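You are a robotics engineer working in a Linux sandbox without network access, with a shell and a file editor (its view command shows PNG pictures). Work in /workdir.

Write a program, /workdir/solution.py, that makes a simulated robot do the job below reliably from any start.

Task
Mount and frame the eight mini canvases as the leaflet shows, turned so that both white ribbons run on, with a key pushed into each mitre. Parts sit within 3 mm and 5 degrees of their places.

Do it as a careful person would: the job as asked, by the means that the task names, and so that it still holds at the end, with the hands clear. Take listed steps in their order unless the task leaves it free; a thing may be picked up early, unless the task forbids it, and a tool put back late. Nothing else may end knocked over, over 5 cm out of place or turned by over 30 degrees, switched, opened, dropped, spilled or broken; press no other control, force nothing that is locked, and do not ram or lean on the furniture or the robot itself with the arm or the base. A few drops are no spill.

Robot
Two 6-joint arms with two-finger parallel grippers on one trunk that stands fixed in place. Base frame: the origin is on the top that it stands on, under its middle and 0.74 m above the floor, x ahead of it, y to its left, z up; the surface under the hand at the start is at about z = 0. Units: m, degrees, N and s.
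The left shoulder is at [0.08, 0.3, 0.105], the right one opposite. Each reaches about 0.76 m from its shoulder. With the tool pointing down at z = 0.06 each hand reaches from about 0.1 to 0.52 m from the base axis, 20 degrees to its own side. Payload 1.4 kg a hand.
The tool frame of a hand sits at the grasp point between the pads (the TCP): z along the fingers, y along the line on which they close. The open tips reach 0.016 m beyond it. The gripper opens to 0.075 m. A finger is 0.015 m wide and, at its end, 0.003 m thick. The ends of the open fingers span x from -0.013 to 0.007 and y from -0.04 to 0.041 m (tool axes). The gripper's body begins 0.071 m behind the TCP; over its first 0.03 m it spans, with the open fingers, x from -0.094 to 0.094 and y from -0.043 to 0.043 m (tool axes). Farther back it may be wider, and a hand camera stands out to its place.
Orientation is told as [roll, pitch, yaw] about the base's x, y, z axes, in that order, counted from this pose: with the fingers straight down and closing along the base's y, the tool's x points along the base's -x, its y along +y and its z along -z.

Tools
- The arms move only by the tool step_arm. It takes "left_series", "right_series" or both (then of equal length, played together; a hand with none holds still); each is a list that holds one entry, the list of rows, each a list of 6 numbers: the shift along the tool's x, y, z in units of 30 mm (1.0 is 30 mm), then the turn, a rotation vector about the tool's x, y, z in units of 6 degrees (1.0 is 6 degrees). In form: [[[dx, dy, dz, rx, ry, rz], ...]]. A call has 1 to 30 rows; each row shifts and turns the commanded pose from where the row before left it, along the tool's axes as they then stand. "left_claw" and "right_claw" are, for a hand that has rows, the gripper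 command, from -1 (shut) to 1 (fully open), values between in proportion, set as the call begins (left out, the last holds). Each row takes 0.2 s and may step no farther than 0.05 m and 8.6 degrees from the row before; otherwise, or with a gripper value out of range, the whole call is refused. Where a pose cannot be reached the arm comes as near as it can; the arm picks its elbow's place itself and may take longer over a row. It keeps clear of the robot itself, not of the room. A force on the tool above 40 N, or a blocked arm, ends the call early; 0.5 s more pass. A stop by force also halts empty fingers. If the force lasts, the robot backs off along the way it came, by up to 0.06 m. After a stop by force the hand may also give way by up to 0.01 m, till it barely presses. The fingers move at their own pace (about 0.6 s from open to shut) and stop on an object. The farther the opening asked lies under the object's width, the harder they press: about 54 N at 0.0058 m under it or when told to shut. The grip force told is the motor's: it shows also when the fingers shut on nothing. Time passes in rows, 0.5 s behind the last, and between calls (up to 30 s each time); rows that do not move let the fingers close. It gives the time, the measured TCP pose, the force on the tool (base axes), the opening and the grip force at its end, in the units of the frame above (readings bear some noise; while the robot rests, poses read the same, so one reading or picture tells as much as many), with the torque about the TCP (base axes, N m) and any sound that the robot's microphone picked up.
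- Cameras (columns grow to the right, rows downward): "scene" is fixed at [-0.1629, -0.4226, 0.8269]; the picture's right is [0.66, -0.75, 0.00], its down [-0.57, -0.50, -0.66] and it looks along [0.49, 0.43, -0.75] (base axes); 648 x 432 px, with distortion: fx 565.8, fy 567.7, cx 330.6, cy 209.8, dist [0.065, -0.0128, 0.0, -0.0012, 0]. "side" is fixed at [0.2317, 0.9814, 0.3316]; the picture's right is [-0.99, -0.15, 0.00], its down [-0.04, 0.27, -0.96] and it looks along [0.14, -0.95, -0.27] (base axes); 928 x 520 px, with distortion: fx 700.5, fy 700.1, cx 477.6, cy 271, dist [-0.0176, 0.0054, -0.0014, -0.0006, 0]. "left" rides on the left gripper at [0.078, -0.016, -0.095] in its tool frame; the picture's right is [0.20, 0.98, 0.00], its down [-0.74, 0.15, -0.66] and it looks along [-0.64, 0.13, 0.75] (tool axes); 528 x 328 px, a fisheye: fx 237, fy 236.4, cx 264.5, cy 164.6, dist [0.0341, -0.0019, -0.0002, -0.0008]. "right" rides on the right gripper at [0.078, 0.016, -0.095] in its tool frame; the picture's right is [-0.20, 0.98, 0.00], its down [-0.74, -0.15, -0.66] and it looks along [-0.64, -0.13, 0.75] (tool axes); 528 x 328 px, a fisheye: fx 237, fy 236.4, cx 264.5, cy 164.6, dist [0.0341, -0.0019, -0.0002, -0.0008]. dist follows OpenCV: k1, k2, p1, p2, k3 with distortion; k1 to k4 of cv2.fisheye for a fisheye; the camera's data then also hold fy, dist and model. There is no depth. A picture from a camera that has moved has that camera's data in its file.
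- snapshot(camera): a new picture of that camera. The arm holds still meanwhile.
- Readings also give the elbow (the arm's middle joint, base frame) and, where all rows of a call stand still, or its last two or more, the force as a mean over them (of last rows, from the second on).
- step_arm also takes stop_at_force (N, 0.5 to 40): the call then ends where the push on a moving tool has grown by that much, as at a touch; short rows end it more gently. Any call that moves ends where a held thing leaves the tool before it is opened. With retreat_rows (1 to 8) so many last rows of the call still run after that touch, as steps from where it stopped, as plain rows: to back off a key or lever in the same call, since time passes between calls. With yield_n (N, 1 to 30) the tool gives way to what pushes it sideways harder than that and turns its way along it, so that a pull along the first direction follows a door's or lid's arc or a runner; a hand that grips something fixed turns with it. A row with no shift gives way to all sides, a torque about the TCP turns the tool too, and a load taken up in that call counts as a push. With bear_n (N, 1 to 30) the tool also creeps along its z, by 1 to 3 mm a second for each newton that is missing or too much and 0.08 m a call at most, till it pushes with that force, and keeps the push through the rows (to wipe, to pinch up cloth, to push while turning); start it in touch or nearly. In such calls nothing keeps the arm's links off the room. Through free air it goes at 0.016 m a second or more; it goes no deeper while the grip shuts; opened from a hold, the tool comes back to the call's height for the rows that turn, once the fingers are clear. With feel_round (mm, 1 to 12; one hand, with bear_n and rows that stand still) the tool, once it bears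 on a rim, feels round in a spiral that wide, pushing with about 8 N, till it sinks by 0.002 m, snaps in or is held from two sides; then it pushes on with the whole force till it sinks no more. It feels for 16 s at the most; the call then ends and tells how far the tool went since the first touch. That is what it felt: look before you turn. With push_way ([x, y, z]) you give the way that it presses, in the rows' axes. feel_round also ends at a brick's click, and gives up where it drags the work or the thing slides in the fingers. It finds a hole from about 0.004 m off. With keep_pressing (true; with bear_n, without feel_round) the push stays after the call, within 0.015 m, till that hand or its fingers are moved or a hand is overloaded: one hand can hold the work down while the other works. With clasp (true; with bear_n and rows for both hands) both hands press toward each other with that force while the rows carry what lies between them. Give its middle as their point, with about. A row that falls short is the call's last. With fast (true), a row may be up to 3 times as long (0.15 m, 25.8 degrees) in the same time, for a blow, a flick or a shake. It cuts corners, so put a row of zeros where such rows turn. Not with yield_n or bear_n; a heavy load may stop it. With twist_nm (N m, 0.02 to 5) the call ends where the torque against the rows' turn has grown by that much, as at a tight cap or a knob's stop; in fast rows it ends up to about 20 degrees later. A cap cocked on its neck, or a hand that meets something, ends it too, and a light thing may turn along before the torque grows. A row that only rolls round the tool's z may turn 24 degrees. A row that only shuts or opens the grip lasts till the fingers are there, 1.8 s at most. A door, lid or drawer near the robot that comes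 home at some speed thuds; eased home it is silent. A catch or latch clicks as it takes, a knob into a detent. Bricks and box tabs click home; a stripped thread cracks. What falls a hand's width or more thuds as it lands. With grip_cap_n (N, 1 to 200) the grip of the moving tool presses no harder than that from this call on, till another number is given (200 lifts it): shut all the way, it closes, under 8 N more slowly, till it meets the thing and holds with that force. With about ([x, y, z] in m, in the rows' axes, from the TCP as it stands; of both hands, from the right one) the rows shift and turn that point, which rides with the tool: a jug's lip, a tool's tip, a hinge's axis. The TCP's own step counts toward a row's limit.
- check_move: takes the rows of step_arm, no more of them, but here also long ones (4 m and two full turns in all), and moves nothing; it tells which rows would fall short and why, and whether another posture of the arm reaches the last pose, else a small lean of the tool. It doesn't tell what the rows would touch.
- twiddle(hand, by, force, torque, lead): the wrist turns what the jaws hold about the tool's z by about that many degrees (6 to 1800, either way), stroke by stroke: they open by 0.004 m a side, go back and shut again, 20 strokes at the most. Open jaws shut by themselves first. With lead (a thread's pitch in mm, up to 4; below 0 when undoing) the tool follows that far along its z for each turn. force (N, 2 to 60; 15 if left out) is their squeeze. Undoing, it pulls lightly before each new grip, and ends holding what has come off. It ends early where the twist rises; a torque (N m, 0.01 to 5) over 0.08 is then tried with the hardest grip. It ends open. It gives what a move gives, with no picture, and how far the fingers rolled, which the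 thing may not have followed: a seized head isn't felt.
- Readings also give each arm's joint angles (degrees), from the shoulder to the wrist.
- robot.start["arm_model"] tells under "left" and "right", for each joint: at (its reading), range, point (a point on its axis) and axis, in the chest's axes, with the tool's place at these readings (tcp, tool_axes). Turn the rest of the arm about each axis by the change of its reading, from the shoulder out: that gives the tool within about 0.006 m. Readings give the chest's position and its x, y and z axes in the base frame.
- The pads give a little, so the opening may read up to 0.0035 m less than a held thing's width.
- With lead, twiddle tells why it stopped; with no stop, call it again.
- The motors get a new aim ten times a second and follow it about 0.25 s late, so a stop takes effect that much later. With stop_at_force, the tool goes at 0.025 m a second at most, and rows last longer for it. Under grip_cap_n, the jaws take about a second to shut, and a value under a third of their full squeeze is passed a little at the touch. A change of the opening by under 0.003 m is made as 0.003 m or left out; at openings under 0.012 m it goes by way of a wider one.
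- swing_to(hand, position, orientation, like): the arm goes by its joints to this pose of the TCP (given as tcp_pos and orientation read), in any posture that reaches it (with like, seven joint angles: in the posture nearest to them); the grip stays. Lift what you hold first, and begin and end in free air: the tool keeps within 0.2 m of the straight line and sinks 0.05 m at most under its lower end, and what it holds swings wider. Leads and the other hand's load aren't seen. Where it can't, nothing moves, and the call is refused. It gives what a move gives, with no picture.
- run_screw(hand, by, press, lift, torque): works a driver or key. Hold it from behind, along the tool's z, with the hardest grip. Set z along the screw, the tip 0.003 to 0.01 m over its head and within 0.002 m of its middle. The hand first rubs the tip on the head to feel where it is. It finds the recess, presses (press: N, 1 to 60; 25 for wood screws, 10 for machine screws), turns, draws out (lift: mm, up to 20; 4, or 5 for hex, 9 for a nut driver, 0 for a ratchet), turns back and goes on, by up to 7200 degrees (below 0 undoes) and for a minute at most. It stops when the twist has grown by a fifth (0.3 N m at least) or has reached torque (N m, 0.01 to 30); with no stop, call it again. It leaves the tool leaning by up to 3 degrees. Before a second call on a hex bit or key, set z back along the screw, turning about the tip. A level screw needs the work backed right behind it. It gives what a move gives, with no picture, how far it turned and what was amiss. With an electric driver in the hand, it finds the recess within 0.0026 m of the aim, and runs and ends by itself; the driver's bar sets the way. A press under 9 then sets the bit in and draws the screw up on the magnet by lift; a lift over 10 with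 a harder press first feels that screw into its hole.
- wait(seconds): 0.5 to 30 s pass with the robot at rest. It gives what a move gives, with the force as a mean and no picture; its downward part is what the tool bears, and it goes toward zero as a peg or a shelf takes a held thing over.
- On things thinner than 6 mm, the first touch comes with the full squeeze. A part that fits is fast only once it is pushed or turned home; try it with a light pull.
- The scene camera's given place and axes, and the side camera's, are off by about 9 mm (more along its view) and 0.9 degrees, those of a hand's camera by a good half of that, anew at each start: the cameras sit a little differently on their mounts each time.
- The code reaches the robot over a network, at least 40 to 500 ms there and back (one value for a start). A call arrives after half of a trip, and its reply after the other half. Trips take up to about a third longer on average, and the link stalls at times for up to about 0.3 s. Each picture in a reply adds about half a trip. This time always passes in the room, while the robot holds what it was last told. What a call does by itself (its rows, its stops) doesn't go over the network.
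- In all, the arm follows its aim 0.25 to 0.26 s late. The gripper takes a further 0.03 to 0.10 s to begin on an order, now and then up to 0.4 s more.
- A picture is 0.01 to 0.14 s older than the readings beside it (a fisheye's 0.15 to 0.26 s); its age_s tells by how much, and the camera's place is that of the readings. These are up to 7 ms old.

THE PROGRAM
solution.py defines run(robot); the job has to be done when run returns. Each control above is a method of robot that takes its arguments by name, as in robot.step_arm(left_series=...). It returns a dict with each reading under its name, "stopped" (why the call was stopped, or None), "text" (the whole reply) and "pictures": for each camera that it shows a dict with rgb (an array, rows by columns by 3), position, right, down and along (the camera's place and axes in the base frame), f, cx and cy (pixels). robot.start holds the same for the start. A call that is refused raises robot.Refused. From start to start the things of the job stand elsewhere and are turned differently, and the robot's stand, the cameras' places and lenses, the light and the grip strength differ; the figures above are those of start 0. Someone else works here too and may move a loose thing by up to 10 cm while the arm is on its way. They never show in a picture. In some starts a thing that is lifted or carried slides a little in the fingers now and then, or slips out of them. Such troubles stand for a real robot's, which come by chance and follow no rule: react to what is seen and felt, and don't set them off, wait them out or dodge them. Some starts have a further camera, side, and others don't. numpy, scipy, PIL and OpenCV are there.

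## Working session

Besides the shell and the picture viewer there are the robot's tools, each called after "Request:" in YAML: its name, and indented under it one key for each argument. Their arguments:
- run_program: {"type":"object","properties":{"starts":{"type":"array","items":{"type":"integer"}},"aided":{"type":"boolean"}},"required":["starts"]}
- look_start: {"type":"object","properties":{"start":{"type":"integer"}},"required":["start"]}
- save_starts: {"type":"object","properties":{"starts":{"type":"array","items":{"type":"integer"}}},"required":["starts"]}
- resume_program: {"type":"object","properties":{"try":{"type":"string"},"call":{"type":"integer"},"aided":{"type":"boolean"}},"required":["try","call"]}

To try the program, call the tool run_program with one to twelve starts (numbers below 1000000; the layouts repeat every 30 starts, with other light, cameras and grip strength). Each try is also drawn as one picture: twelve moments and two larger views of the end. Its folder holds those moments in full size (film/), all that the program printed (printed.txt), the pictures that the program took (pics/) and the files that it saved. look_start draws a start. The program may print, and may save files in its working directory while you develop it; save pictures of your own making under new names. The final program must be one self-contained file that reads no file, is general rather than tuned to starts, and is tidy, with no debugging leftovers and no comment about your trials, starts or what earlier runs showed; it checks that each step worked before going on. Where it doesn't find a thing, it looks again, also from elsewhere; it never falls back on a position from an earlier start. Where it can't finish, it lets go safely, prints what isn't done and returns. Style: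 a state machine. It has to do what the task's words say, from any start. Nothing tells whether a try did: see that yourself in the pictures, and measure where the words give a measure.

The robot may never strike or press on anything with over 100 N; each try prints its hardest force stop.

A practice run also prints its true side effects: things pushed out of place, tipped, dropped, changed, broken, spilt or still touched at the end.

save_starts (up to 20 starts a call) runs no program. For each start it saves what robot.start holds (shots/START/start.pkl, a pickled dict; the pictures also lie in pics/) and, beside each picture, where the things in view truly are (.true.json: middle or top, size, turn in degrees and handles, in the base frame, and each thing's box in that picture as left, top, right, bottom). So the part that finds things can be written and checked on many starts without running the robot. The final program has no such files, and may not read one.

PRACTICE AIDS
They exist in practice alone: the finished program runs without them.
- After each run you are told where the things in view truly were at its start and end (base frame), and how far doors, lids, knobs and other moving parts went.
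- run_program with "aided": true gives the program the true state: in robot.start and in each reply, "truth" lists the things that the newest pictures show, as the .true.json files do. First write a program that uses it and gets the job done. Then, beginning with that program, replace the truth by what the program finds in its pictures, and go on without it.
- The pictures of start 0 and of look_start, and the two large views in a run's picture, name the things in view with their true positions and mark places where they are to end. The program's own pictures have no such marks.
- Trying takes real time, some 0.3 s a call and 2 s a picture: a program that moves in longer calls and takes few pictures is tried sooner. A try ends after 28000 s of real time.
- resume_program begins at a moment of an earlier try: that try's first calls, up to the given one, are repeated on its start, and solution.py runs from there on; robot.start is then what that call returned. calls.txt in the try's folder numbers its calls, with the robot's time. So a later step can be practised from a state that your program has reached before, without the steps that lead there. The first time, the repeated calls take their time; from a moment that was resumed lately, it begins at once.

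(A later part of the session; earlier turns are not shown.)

View /workdir/v/a.png

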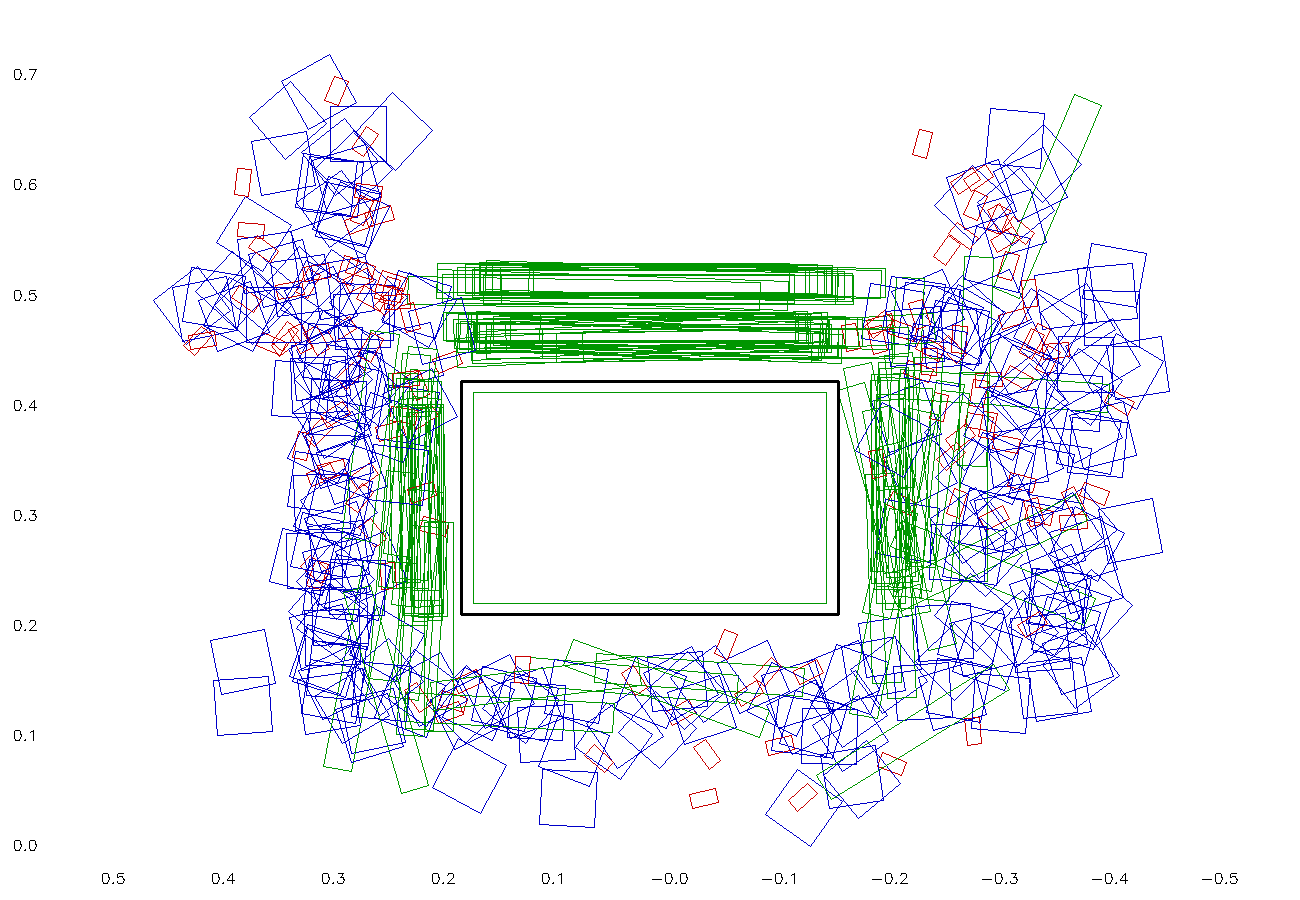

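```bash
cd /workdir && ls -la . src dev && wc -l src/*.py
```

```text
.:
total 52
drwxr-xr-x  9 agent agent 4096 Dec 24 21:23 .
drwxr-xr-x 22 root  root  4096 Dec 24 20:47 ..
drwxr-xr-x  2 agent agent 4096 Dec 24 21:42 dev
drwxr-xr-x  2 agent agent 4096 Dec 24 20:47 pics
drwxr-xr-x 18 agent agent 4096 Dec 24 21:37 runs
drwxr-xr-x 32 agent agent 4096 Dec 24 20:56 shots
-rw-r--r--  1 agent agent 7239 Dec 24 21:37 solution.py
drwxr-xr-x  2 agent agent 4096 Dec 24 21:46 src
drwxr-xr-x  3 agent agent 4096 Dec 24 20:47 start0
-rw-r--r--  1 agent agent  604 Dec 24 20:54 truth_tab.py
drwxr-xr-x  2 agent agent 4096 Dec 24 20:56 v

dev:
total 182720
drwxr-xr-x 2 agent agent      4096 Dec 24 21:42 .
drwxr-xr-x 9 agent agent      4096 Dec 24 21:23 ..
-rw-r--r-- 1 agent agent       737 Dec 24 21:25 b1.py
-rw-r--r-- 1 agent agent      3167 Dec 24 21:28 b2.py
-rw-r--r-- 1 agent agent      1410 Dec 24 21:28 b3.py
-rw-r--r-- 1 agent agent       689 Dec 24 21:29 b4.py
-rw-r--r-- 1 agent agent      2730 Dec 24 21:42 ba.py
-rw-r--r-- 1 agent agent      2251 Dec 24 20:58 base0.py
-rw-r--r-- 1 agent agent      2379 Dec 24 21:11 base1.py
-rw-r--r-- 1 agent agent      1362 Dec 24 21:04 boards.pkl
-rw-r--r-- 1 agent agent       713 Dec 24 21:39 c1.py
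-rw-r--r-- 1 agent agent       512 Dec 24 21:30 e1.py
-rw-r--r-- 1 agent agent      2646 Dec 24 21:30 e2.py
-rw-r--r-- 1 agent agent      1521 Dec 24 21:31 e3.py
-rw-r--r-- 1 agent agent       908 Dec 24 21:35 e4.py
-rw-r--r-- 1 agent agent       722 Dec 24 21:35 e5.py
-rw-r--r-- 1 agent agent      3467 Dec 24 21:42 e6.py
-rw-r--r-- 1 agent agent      2178 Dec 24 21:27 f1.py
-rw-r--r-- 1 agent agent     40052 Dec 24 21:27 finger.pkl
-rw-r--r-- 1 agent agent      3426 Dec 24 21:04 kin0.py
-rw-r--r-- 1 agent agent     61904 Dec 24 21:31 lag.npy
-rw-r--r-- 1 agent agent       759 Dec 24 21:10 layouts.py
-rw-r--r-- 1 agent agent       395 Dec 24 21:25 m.py
-rw-r--r-- 1 agent agent      1820 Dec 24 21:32 p1.py
-rw-r--r-- 1 agent agent      3545 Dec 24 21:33 p2.py
-rw-r--r-- 1 agent agent      1295 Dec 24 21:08 plot.py
-rw-r--r-- 1 agent agent    282175 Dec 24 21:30 poses.pkl
-rw-r--r-- 1 agent agent       996 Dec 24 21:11 rough.py
-rw-r--r-- 1 agent agent       942 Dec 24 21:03 t1.py
-rw-r--r-- 1 agent agent      1475 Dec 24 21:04 t2.py
-rw-r--r-- 1 agent agent       551 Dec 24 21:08 t3.py
-rw-r--r-- 1 agent agent       635 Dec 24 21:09 t4.py
-rw-r--r-- 1 agent agent      1446 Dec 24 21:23 t5.py
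-rw-r--r-- 1 agent agent 186584639 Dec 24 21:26 views.pkl
-rw-r--r-- 1 agent agent      1377 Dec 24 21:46 vis.py

src:
total 56
drwxr-xr-x 2 agent agent  4096 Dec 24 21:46 .
drwxr-xr-x 9 agent agent  4096 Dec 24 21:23 ..
-rw-r--r-- 1 agent agent  2434 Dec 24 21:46 a_geometry.py
-rw-r--r-- 1 agent agent  3544 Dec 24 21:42 b_kinematics.py
-rw-r--r-- 1 agent agent 16752 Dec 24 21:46 c_vision.py
-rw-r--r-- 1 agent agent  5355 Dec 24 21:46 d_shapes.py
-rw-r--r-- 1 agent agent  8107 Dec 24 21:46 e_arm.py
-rw-r--r-- 1 agent agent  3249 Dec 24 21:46 f_belief.py
  100 src/a_geometry.py
   76 src/b_kinematics.py
  333 src/c_vision.py
  109 src/d_shapes.py
  165 src/e_arm.py
   75 src/f_belief.py
  858 total
```

```bash
cd /workdir && cat src/a_geometry.py src/b_kinematics.py src/c_vision.py
```

```text
import functools
import itertools

import cv2
import numpy as np
from scipy.linalg import block_diag
from scipy.spatial import ConvexHull
from scipy.spatial.transform import Rotation

MM = 1e-3
DEG = np.pi / 180


# --------------------------------------------------------------------------------------
# Rigid motions (4 x 4 matrices)
# --------------------------------------------------------------------------------------

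def pose(position=(0, 0, 0), rotation=None):
    T = np.eye(4)
    T[:3, 3] = position
    if rotation is not None:
        T[:3, :3] = rotation
    return T


def turn(axis, angle):
    """A turn about the x (0), y (1) or z (2) axis; an array of angles gives an array of turns."""
    T = np.zeros(np.shape(angle) + (4, 4))
    i, j = (axis + 1) % 3, (axis + 2) % 3
    T[..., axis, axis] = T[..., 3, 3] = 1
    T[..., i, i] = T[..., j, j] = np.cos(angle)
    T[..., j, i] = np.sin(angle)
    T[..., i, j] = -T[..., j, i]
    return T


def shift(x=0.0, y=0.0, z=0.0):
    return pose((x, y, z))


def flat(x, y, yaw, z=0.0):
    """A level pose."""
    return shift(x, y, z) @ turn(2, yaw)


def inv(T):
    return pose(-T[:3, :3].T @ T[:3, 3], T[:3, :3].T)


def apply(T, points):
    return np.asarray(points) @ T[:3, :3].T + T[:3, 3]


def from_vector(v):
    """A pose from a shift and a rotation vector."""
    return pose(v[:3], cv2.Rodrigues(np.array(v[3:6], float))[0])


def to_vector(T):
    return np.r_[T[:3, 3], Rotation.from_matrix(T[:3, :3]).as_rotvec()]


def yaw_of(T):
    return np.arctan2(T[1, 0] - T[0, 1], T[0, 0] + T[1, 1])


def tilt_of(T):
    return np.arccos(np.clip(T[2, 2], -1, 1))


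def wrap(angle, period=2 * np.pi):
    return (angle + period / 2) % period - period / 2


def unit(v):
    return v / (np.linalg.norm(v, axis=-1, keepdims=True) + 1e-12)


def cross_matrix(v):
    return np.array([[0, -v[2], v[1]], [v[2], 0, -v[0]], [-v[1], v[0], 0]])


def carry_over(T):
    """Takes a small motion, told in the frame T, to the frame that T is given in."""
    A = np.zeros((6, 6))
    A[:3, :3] = A[3:, 3:] = T[:3, :3]
    A[:3, 3:] = cross_matrix(T[:3, 3]) @ T[:3, :3]
    return A


def spread(shifts_mm, turns_deg):
    """The covariance of a small motion with these standard deviations."""
    return np.diag(np.r_[np.broadcast_to(shifts_mm, 3) * MM, np.broadcast_to(turns_deg, 3) * DEG] ** 2)


def orthonormal(M):
    U, _, Vt = np.linalg.svd(M)
    return U @ Vt


# --------------------------------------------------------------------------------------
# The arms' kinematics. `side` is +1 for the left arm and -1 for the right one
# --------------------------------------------------------------------------------------

DOWN = turn(1, np.pi)  # the tool's axes at roll = pitch = yaw = 0
UPPER_ARM, FOREARM, FOREARM_DROP, WRIST = 0.264, 0.245, 0.06, 0.074
WRIST_TO_TOOL = np.array([0.044, 0.0, 0.1663])
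JOINT_AXES = (2, 1, 1, 1, 0, 2)
JOINT_STEPS = ((0, 0, 0), (0.02, 0, 0), (0, 0, UPPER_ARM), (-FOREARM_DROP, 0, FOREARM), (0, 0, WRIST), (0, 0, 0))
JOINT_LOW = np.array([-148, -88, 2, -88, 2, -118]) * DEG
JOINT_HIGH = np.array([173, 118, 175, 88, 178, 118]) * DEG


def shoulder(side):
    return np.array([0.06, 0.3 * side, 0.105])


def joint_signs(side):
    return np.array([-side, 1, 1, 1, -side, -side])


def links(q, side):
    """The frames of the six joints and of the tool, for joint angles of shape (..., 6)."""
    angles = (q - (0, 0, 0, 0, np.pi / 2, 0)) * joint_signs(side)
    T, frames = pose(shoulder(side)), []
    for j in range(6):
        T = T @ pose(JOINT_STEPS[j]) @ turn(JOINT_AXES[j], angles[..., j])
        frames.append(T)
    return frames + [T @ pose(WRIST_TO_TOOL)]


def forward(q, side):
    return links(q, side)[-1]


def backward(T, side):
    """Joint angles for tool poses of shape (..., 4, 4); NaN where the arm is too short."""
    R = T[..., :3, :3]
    wrist = T[..., :3, 3] - R @ WRIST_TO_TOOL - shoulder(side)
    heading = np.arctan2(wrist[..., 1], wrist[..., 0])
    M = turn(2, -heading)[..., :3, :3] @ R
    lean = -np.arcsin(np.clip(M[..., 1, 2], -1, 1))
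    pitch = np.arctan2(M[..., 0, 2], M[..., 2, 2]) % (2 * np.pi)
    rest = (turn(0, -lean) @ turn(1, -pitch))[..., :3, :3] @ M
    roll = np.arctan2(rest[..., 1, 0], rest[..., 0, 0])
    out = np.hypot(wrist[..., 0], wrist[..., 1]) - JOINT_STEPS[1][0] - WRIST * np.sin(pitch)
    up = wrist[..., 2] - WRIST * np.cos(pitch)
    lower = np.hypot(FOREARM, FOREARM_DROP)
    cosine = (out ** 2 + up ** 2 - UPPER_ARM ** 2 - lower ** 2) / (2 * UPPER_ARM * lower)
    bend = np.arccos(np.where(abs(cosine) < 1, cosine, np.nan))
    lift = np.arctan2(out, up) - np.arctan2(lower * np.sin(bend), UPPER_ARM + lower * np.cos(bend))
    elbow = bend + np.arctan2(FOREARM_DROP, FOREARM)
    return np.stack([-side * heading, lift, elbow, pitch - lift - elbow, np.pi / 2 - side * lean, -side * roll], -1)


def jacobian(q, side, point=None):
    """How a point of the hand (the TCP if none is given) shifts and turns with each joint."""
    frames = links(q, side)
    point = frames[-1][:3, 3] if point is None else point
    axes = np.array([f[:3, a] for f, a in zip(frames, JOINT_AXES)]) * joint_signs(side)[:, None]
    return np.hstack([np.cross(axes, point - np.array([f[:3, 3] for f in frames[:6]])), axes]).T


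def weight_torques(q, side):
    """Roughly what the arm's own weight puts on each joint (N m)."""
    frames = links(q, side)
    masses = ((1, (0, 0, 0.13), 1.2), (2, (-0.05, 0, 0.12), 1.0), (4, (0, 0, 0), 0.85), (6, (-0.035, 0, -0.09), 0.8))
    torques = np.zeros(np.shape(q))
    for link, centre, mass in masses:
        centre = frames[link][..., :3, :3] @ np.array(centre) + frames[link][..., :3, 3]
        for j in range(1, min(link, 5) + 1):
            lever, axis = centre - frames[j][..., :3, 3], frames[j][..., :3, JOINT_AXES[j]]
            torques[..., j] += 9.81 * mass * (lever[..., 0] * axis[..., 1] - lever[..., 1] * axis[..., 0])
    return torques * joint_signs(side)


# --------------------------------------------------------------------------------------
# Pictures, and fitting solid models to their edges
# --------------------------------------------------------------------------------------

MATERIALS = {  # rough colours of upward and of upright faces
    "table": ((125, 130, 130), (125, 130, 130)),
    "finger": ((42, 42, 40), (42, 42, 40)),
    "board": ((58, 58, 56), (25, 25, 25)),
    "pale": ((222, 195, 140), (145, 118, 75)),
    "dowel": ((95, 70, 55), (45, 30, 22)),
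    "bar": ((185, 140, 80), (105, 75, 38)),
    "hole": ((70, 48, 22), (70, 48, 22)),
    "key": ((85, 65, 55), (40, 31, 27)),
    "purple": ((105, 55, 160), (62, 30, 98)),
    "blue": ((40, 90, 195), (20, 48, 115)),
    "teal": ((30, 135, 145), (14, 78, 85)),
    "green": ((65, 155, 60), (36, 90, 32)),
    "pink": ((215, 110, 165), (135, 65, 100)),
    "red": ((185, 42, 42), (110, 22, 24)),
    "orange": ((225, 120, 45), (135, 68, 22)),
    "yellow": ((215, 195, 28), (130, 115, 14)),
}
CHROMA = 1.0  # the extra weight of hue over brightness when edges are compared


class Picture:
    """One picture with its lens. `pose` is where the camera is taken to be."""

    def __init__(self, data):
        self.rgb = np.asarray(data["rgb"], np.float32)
        axes = np.array([data["right"], data["down"], data["along"]], float).T
        self.pose = pose(data["position"], orthonormal(axes))
        self.focal = np.array([data["f"], data.get("fy", data["f"])], float)
        self.centre = np.array([data["cx"], data["cy"]], float)
        self.dist = np.array(data.get("dist", np.zeros(5)), float)
        self.fisheye = data.get("model") == "fisheye"
        self.size = np.array(self.rgb.shape[1::-1])
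        self.slopes = {}

    def project(self, points):
        """Pixels of points in the camera's axes."""
        x, y, z, k = points[..., 0], points[..., 1], points[..., 2], self.dist
        if self.fisheye:
            r = np.hypot(x, y) + 1e-12
            t = np.arctan2(r, z)
            s = np.minimum(t * t, 2.5)
            m = t * (1 + s * (k[0] + s * (k[1] + s * (k[2] + s * k[3])))) / r
            return np.stack([x * m, y * m], -1) * self.focal + self.centre
        z = np.maximum(z, 1e-6)
        x, y = np.clip(x / z, -1.8, 1.8), np.clip(y / z, -1.8, 1.8)
        s = x * x + y * y
        m = 1 + np.minimum(s, 2) * (k[0] + np.minimum(s, 2) * (k[1] + s * k[4]))
        u = x * m + 2 * k[2] * x * y + k[3] * (s + 2 * x * x)
        v = y * m + 2 * k[3] * x * y + k[2] * (s + 2 * y * y)
        return np.stack([u, v], -1) * self.focal + self.centre

    def rays(self, pixels):
        """Unit rays, in the camera's axes, through pixels."""
        n, k = (np.asarray(pixels, float) - self.centre) / self.focal, self.dist
        if self.fisheye:
            t = r = np.linalg.norm(n, axis=-1, keepdims=True) + 1e-12
            for _ in range(4):
                s = np.minimum(t * t, 2.5)
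                t = r / (1 + s * (k[0] + s * (k[1] + s * (k[2] + s * k[3]))))
            return np.concatenate([n * np.sin(t) / r, np.cos(t)], -1)
        rays = np.concatenate([n, np.ones_like(n[..., :1])], -1)
        for _ in range(6):
            rays[..., :2] -= (self.project(rays) - self.centre) / self.focal - n
        return unit(rays)

    def pixels(self, points):
        """Pixels of points in the base frame."""
        return self.project(apply(inv(self.pose), points))

    def inside(self, pixels, margin=3):
        ok = ((pixels >= margin) & (pixels <= self.size - 1 - margin)).all(-1)
        if self.fisheye:
            ok &= np.linalg.norm(pixels - self.centre, axis=-1) < self.size[0] / 2 - 6 - margin
        return ok

    def sample(self, pixels, image=None):
        """Colours at an array (rows, columns, 2) of pixels."""
        pixels = pixels.astype(np.float32)
        return cv2.remap(self.rgb if image is None else image, pixels[..., 0], pixels[..., 1],
                         cv2.INTER_LINEAR, borderMode=cv2.BORDER_REPLICATE)

    def slope(self, blur):
        """The colours' gradients along columns and rows."""
        if blur not in self.slopes:
            soft = cv2.GaussianBlur(self.rgb, (0, 0), blur)
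            self.slopes[blur] = [cv2.Sobel(soft, -1, a, 1 - a, ksize=1) * (1.25 * blur) for a in (1, 0)]
        return self.slopes[blur]


class Convex:
    """A convex solid of one material."""

    def __init__(self, corners, material):
        corners = np.array(corners, float)
        planes = np.unique(ConvexHull(corners).equations.round(7), axis=0)
        self.normals, self.offsets = planes[:, :3], planes[:, 3]
        self.middle = (corners.min(0) + corners.max(0)) / 2
        self.radius = np.linalg.norm(corners - self.middle, axis=1).max()
        self.top, self.side = np.array(MATERIALS[material], np.float32)

    def hit(self, origin, rays):
        """Which rays meet the solid, how far away, and the normals there."""
        rate = rays @ self.normals.T
        depth = -(self.normals @ origin + self.offsets) / np.where(rate == 0, 1e-12, rate)
        entering = np.where(rate < 0, depth, -np.inf)
        enter, leave = entering.max(1), np.where(rate < 0, np.inf, depth).min(1)
        met = (enter < leave) & (enter > 0)
        return met, enter[met], self.normals[entering[met].argmax(1)]


class Shape:
    """Convex solids, and points with directions along the edges that pictures can show."""

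    def __init__(self):
        self.solids = []
        self.bounds = np.zeros((0, 4))
        self.points = np.zeros((0, 3))
        self.tangents = np.zeros((0, 3))

    def solid(self, corners, material):
        solid = Convex(corners, material)
        self.solids.append(solid)
        self.bounds = np.vstack([self.bounds, np.r_[solid.middle, solid.radius]])

    def edge(self, a, b, spacing):
        a, b = np.array(a, float), np.array(b, float)
        n = max(1, int(round(np.linalg.norm(b - a) / spacing)))
        self.points = np.vstack([self.points, a + np.outer((np.arange(n) + 1) / (n + 1), b - a)])
        self.tangents = np.vstack([self.tangents, np.tile(unit(b - a), (n, 1))])

    def ring(self, outline, z, spacing):
        for a, b in zip(outline, np.roll(outline, -1, 0)):
            self.edge((*a, z), (*b, z), spacing)

    def uprights(self, outline, bottom, top, spacing):
        for corner in outline:
            self.edge((*corner, bottom), (*corner, top), spacing)

    def prism(self, outline, bottom, top, material, spacing=None):
        """An upright convex prism; with a spacing, its edges are looked for."""
        self.solid([(*c, z) for c in outline for z in (bottom, top)], material)
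        if spacing:
            self.ring(outline, bottom, spacing)
            self.ring(outline, top, spacing)
            self.uprights(outline, bottom, top, spacing)


def rectangle(half_x, half_y, x=0.0, y=0.0):
    return np.array([(1, 1), (-1, 1), (-1, -1), (1, -1)]) * (half_x, half_y) + (x, y)


def circle(radius, x=0.0, y=0.0, corners=12):
    a = np.arange(corners) * 2 * np.pi / corners
    return np.stack([x + radius * np.cos(a), y + radius * np.sin(a)], 1)


def look_along(camera, rays, things):
    """Casts rays (camera's axes) at (shape, pose) things. Gives depths and expected colours."""
    depth = np.full(len(rays), np.inf)
    colours = np.tile(np.array(MATERIALS["table"][0], np.float32), (len(rays), 1))
    if not len(rays):
        return depth, colours
    rays = rays @ camera[:3, :3].T
    axis = unit(rays.mean(0))
    cone = np.arccos(np.clip((rays @ axis).min(), -1, 1))
    for shape, T in things:
        middles = apply(T, shape.bounds[:, :3]) - camera[:3, 3]
        ratio = shape.bounds[:, 3] / np.linalg.norm(middles, axis=1)
        spans, middles = np.where(ratio < 1, np.arcsin(np.minimum(ratio, 1)), np.pi), unit(middles)
        origin = (camera[:3, 3] - T[:3, 3]) @ T[:3, :3]
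        for i in np.flatnonzero(np.arccos(np.clip(middles @ axis, -1, 1)) < cone + spans):
            index, solid = np.flatnonzero(rays @ middles[i] > np.cos(spans[i])), shape.solids[i]
            if len(index):
                met, far, normals = solid.hit(origin, rays[index] @ T[:3, :3])
                nearer = far < depth[index[met]]
                index, up = index[met][nearer], np.clip(normals[nearer] @ T[2, :3], 0, 1)[:, None] ** 2
                depth[index] = far[nearer]
                colours[index] = up * solid.top + (1 - up) * solid.side
    return depth, colours


PROFILE = np.arange(-3.25, 3.3, 0.5)


class Outline:
    """The edges of a shape that should show in a picture, each with its step in colour."""

    def __init__(self, picture, shape, T, others):
        seen = inv(picture.pose) @ T
        points, tangents = apply(seen, shape.points), shape.tangents @ seen[:3, :3].T
        pixels = picture.project(points)
        along = picture.project(points + 1e-4 * tangents) - pixels
        things = [(shape, T)] + list(others)
        distance = np.linalg.norm(points, axis=1)
        length = np.linalg.norm(along, axis=1) / 1e-4 * distance
        keep = np.flatnonzero(picture.inside(pixels) & (length > 0.25 * picture.focal[0]) & (points[:, 2] > 0))
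        depth, _ = look_along(picture.pose, unit(points[keep]), things)
        keep = keep[depth > distance[keep] - 0.6 * MM]
        normals = unit(along[keep])[:, ::-1] * (1, -1)
        across = pixels[keep, None] + PROFILE[:, None] * normals[:, None]
        _, colours = look_along(picture.pose, picture.rays(across.reshape(-1, 2)), things)
        colours = colours.reshape(len(keep), len(PROFILE), 3)
        middle = len(PROFILE) // 2
        step = colours[:, middle] - colours[:, middle - 1]
        hue = unit(step + CHROMA * (step - step.mean(1, keepdims=True)))
        steps = np.einsum("npc,nc->np", np.diff(colours, axis=1), hue)
        fine = np.linspace(-2, 2, 41)
        blurred = steps @ np.exp(-0.5 * ((PROFILE[1:, None] - 0.25 - fine) / 1.15) ** 2)
        bias = fine[blurred.argmax(1)]
        good = (np.linalg.norm(step, axis=1) > 12) & (abs(bias) < 1.5) & (blurred.max(1) > 10)
        self.picture, self.index = picture, keep[good]
        self.points = shape.points[self.index]
        self.normals, self.hue, self.bias = normals[good], hue[good], bias[good]
        self.strength = blurred.max(1)[good]
        self.noise = 0.35 + 0.6 * abs(self.bias) + 6 / self.strength

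    def place(self, T):
        """The edges' pixels with the shape at T, and their rates (6, edges, 2) under small motions."""
        seen = inv(self.picture.pose) @ T
        moved = apply(seen, self.points) + 1e-5 * np.vstack([np.zeros(3), seen[:3, :3].T])[:, None]
        pixels = self.picture.project(moved)
        rates = (pixels[1:] - pixels[0]) / 1e-5
        turns = np.cross(self.points.T[:, :, None], rates, axis=0)
        return pixels[0], np.concatenate([rates, turns])

    def scores(self, pixels, blur):
        """How well the picture shows each edge at (trials, edges, 2) pixels, from about 0 to 1."""
        dx, dy = (self.picture.sample(pixels, g) for g in self.picture.slope(blur))
        weights = (self.hue / (0.6 * self.strength + 5)[:, None]).astype(np.float32)
        step = np.einsum("tnc,nc->tn", dx, weights * self.normals[:, :1].astype(np.float32))
        step += np.einsum("tnc,nc->tn", dy, weights * self.normals[:, 1:].astype(np.float32))
        return np.clip(step, -0.3, 1)

    def search(self, pixels, reach):
        """The offset of the best edge near each pixel, and whether there is one."""
        offsets = np.arange(-reach - 2, reach + 2.1, 0.5)
        across = pixels[:, None] + offsets[:, None] * self.normals[:, None]
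        aside = self.normals[:, None, ::-1] * (1, -1)
        colours = sum(self.picture.sample(across + s * aside) for s in (-1, 0, 1)) / 3
        values = np.einsum("npc,nc->np", colours, self.hue)
        rise = (values[:, 3:] + values[:, 2:-1] - values[:, 1:-2] - values[:, :-3]) * 1.3
        places = offsets[2:-3] + 0.25
        left, mid, right = rise[:, :-2], rise[:, 1:-1], rise[:, 2:]
        worth = np.minimum(mid / self.strength[:, None], 0.8)
        worth *= np.exp(-0.5 * ((places - self.bias[:, None]) / reach) ** 2)
        worth[(mid < left) | (mid < right)] = -1
        rows, best = np.arange(len(pixels)), worth.argmax(1)
        left, mid, right = left[rows, best], mid[rows, best], right[rows, best]
        fraction = np.clip((left - right) / np.minimum(left - 2 * mid + right, -1e-6), -1, 1)
        found = (worth[rows, best] > 0) & (mid > np.maximum(5, 0.2 * self.strength))
        return places[best] + 0.25 * fraction - self.bias, found


class Fit:
    """Brings shapes onto a picture's edges.

    `bodies` are (shape, guessed pose) pairs and `covariance` is that of their small motions,
    each in its own axes. `others` only hide things. `motion` is the result, `shares` tell
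    how much of each outline was found and `counts` how many edge points that is.
    """

    def __init__(self, picture, bodies, covariance, others=()):
        self.picture, self.bodies, self.others = picture, bodies, list(others)
        self.covariance = covariance
        self.motion = np.zeros(6 * len(bodies))
        self.information = np.zeros_like(covariance)
        self.shares, self.counts = np.zeros(len(bodies)), np.zeros(len(bodies), int)
        self.errors = {}
        self.trace()
        if self.outlines:
            self.seek()
            for reaches in ((4, 2.5), (1.5, 1.5)):
                self.trace()
                for reach in reaches:
                    self.refine(reach)

    def pose(self, i=0):
        return self.bodies[i][1] @ from_vector(self.motion[6 * i:6 * i + 6])

    def trace(self):
        placed = [(shape, self.pose(i)) for i, (shape, _) in enumerate(self.bodies)]
        outlines = {i: Outline(self.picture, *body, placed[:i] + placed[i + 1:] + self.others)
                    for i, body in enumerate(placed)}
        self.outlines = {i: outline for i, outline in outlines.items() if len(outline.points) >= 5}

    def seek(self):
        """Where the guess may be many pixels off, tries random motions, from coarse to fine."""
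        placed = {i: outline.place(self.pose(i)) for i, outline in self.outlines.items()}
        values, axes = np.linalg.eigh(self.covariance)
        root = axes * np.sqrt(np.maximum(values, 0))
        rates = {i: np.einsum("kj,knc->jnc", root[6 * i:6 * i + 6], placed[i][1]) for i in placed}
        width = np.sqrt(np.median(np.concatenate([(r ** 2).sum((0, 2)) for r in rates.values()])))
        total = sum(len(outline.points) for outline in self.outlines.values())
        chance, best, scale = np.random.default_rng(0), np.zeros((1, len(root))), 1.2
        while width * scale > 1.6:
            blur = min((1.5, 2.5, 4, 6), key=lambda b: abs(b - 0.4 * width * scale))
            n = int(np.clip(60 * width * scale, 200, 1200))
            trials = best[chance.integers(len(best), size=n)] + scale * chance.normal(size=(n, len(root)))
            trials[:len(best)] = best
            scores = sum(outline.scores(placed[i][0] + np.tensordot(trials, rates[i], 1), blur).sum(1)
                         for i, outline in self.outlines.items()) / total
            best, scale = trials[np.argsort(-scores)[:5]], 0.42 * scale
        self.motion = root @ best[0]

    def refine(self, reach):
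        edges = {}
        for i, outline in self.outlines.items():
            pixels, rates = outline.place(self.pose(i))
            offsets, found = outline.search(pixels, reach)
            slopes = np.einsum("knc,nc->nk", rates, outline.normals)
            edges[i] = offsets + slopes @ self.motion[6 * i:6 * i + 6], slopes, found
        for scale in (reach, reach / 1.5, reach / 2):
            self.information, pull = np.zeros_like(self.covariance), np.zeros_like(self.motion)
            for i, (targets, slopes, found) in edges.items():
                block = slice(6 * i, 6 * i + 6)
                misses = targets - slopes @ self.motion[block]
                weights = 0.5 * found / self.outlines[i].noise ** 2 / (1 + (misses / (0.7 * scale)) ** 2) ** 2
                self.information[block, block] = slopes.T @ (slopes * weights[:, None])
                pull[block] = slopes.T @ (weights * targets)
            identity = np.eye(len(pull))
            self.motion = np.linalg.solve(self.covariance @ self.information + identity, self.covariance @ pull)
        self.shares[:], self.counts[:] = 0, 0
        for i, (targets, slopes, found) in edges.items():
            self.errors[i] = np.where(found, targets - slopes @ self.motion[6 * i:6 * i + 6], 9.0)
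            self.counts[i] = (abs(self.errors[i]) < 1.0).sum()
            self.shares[i] = self.counts[i] / len(found)
```

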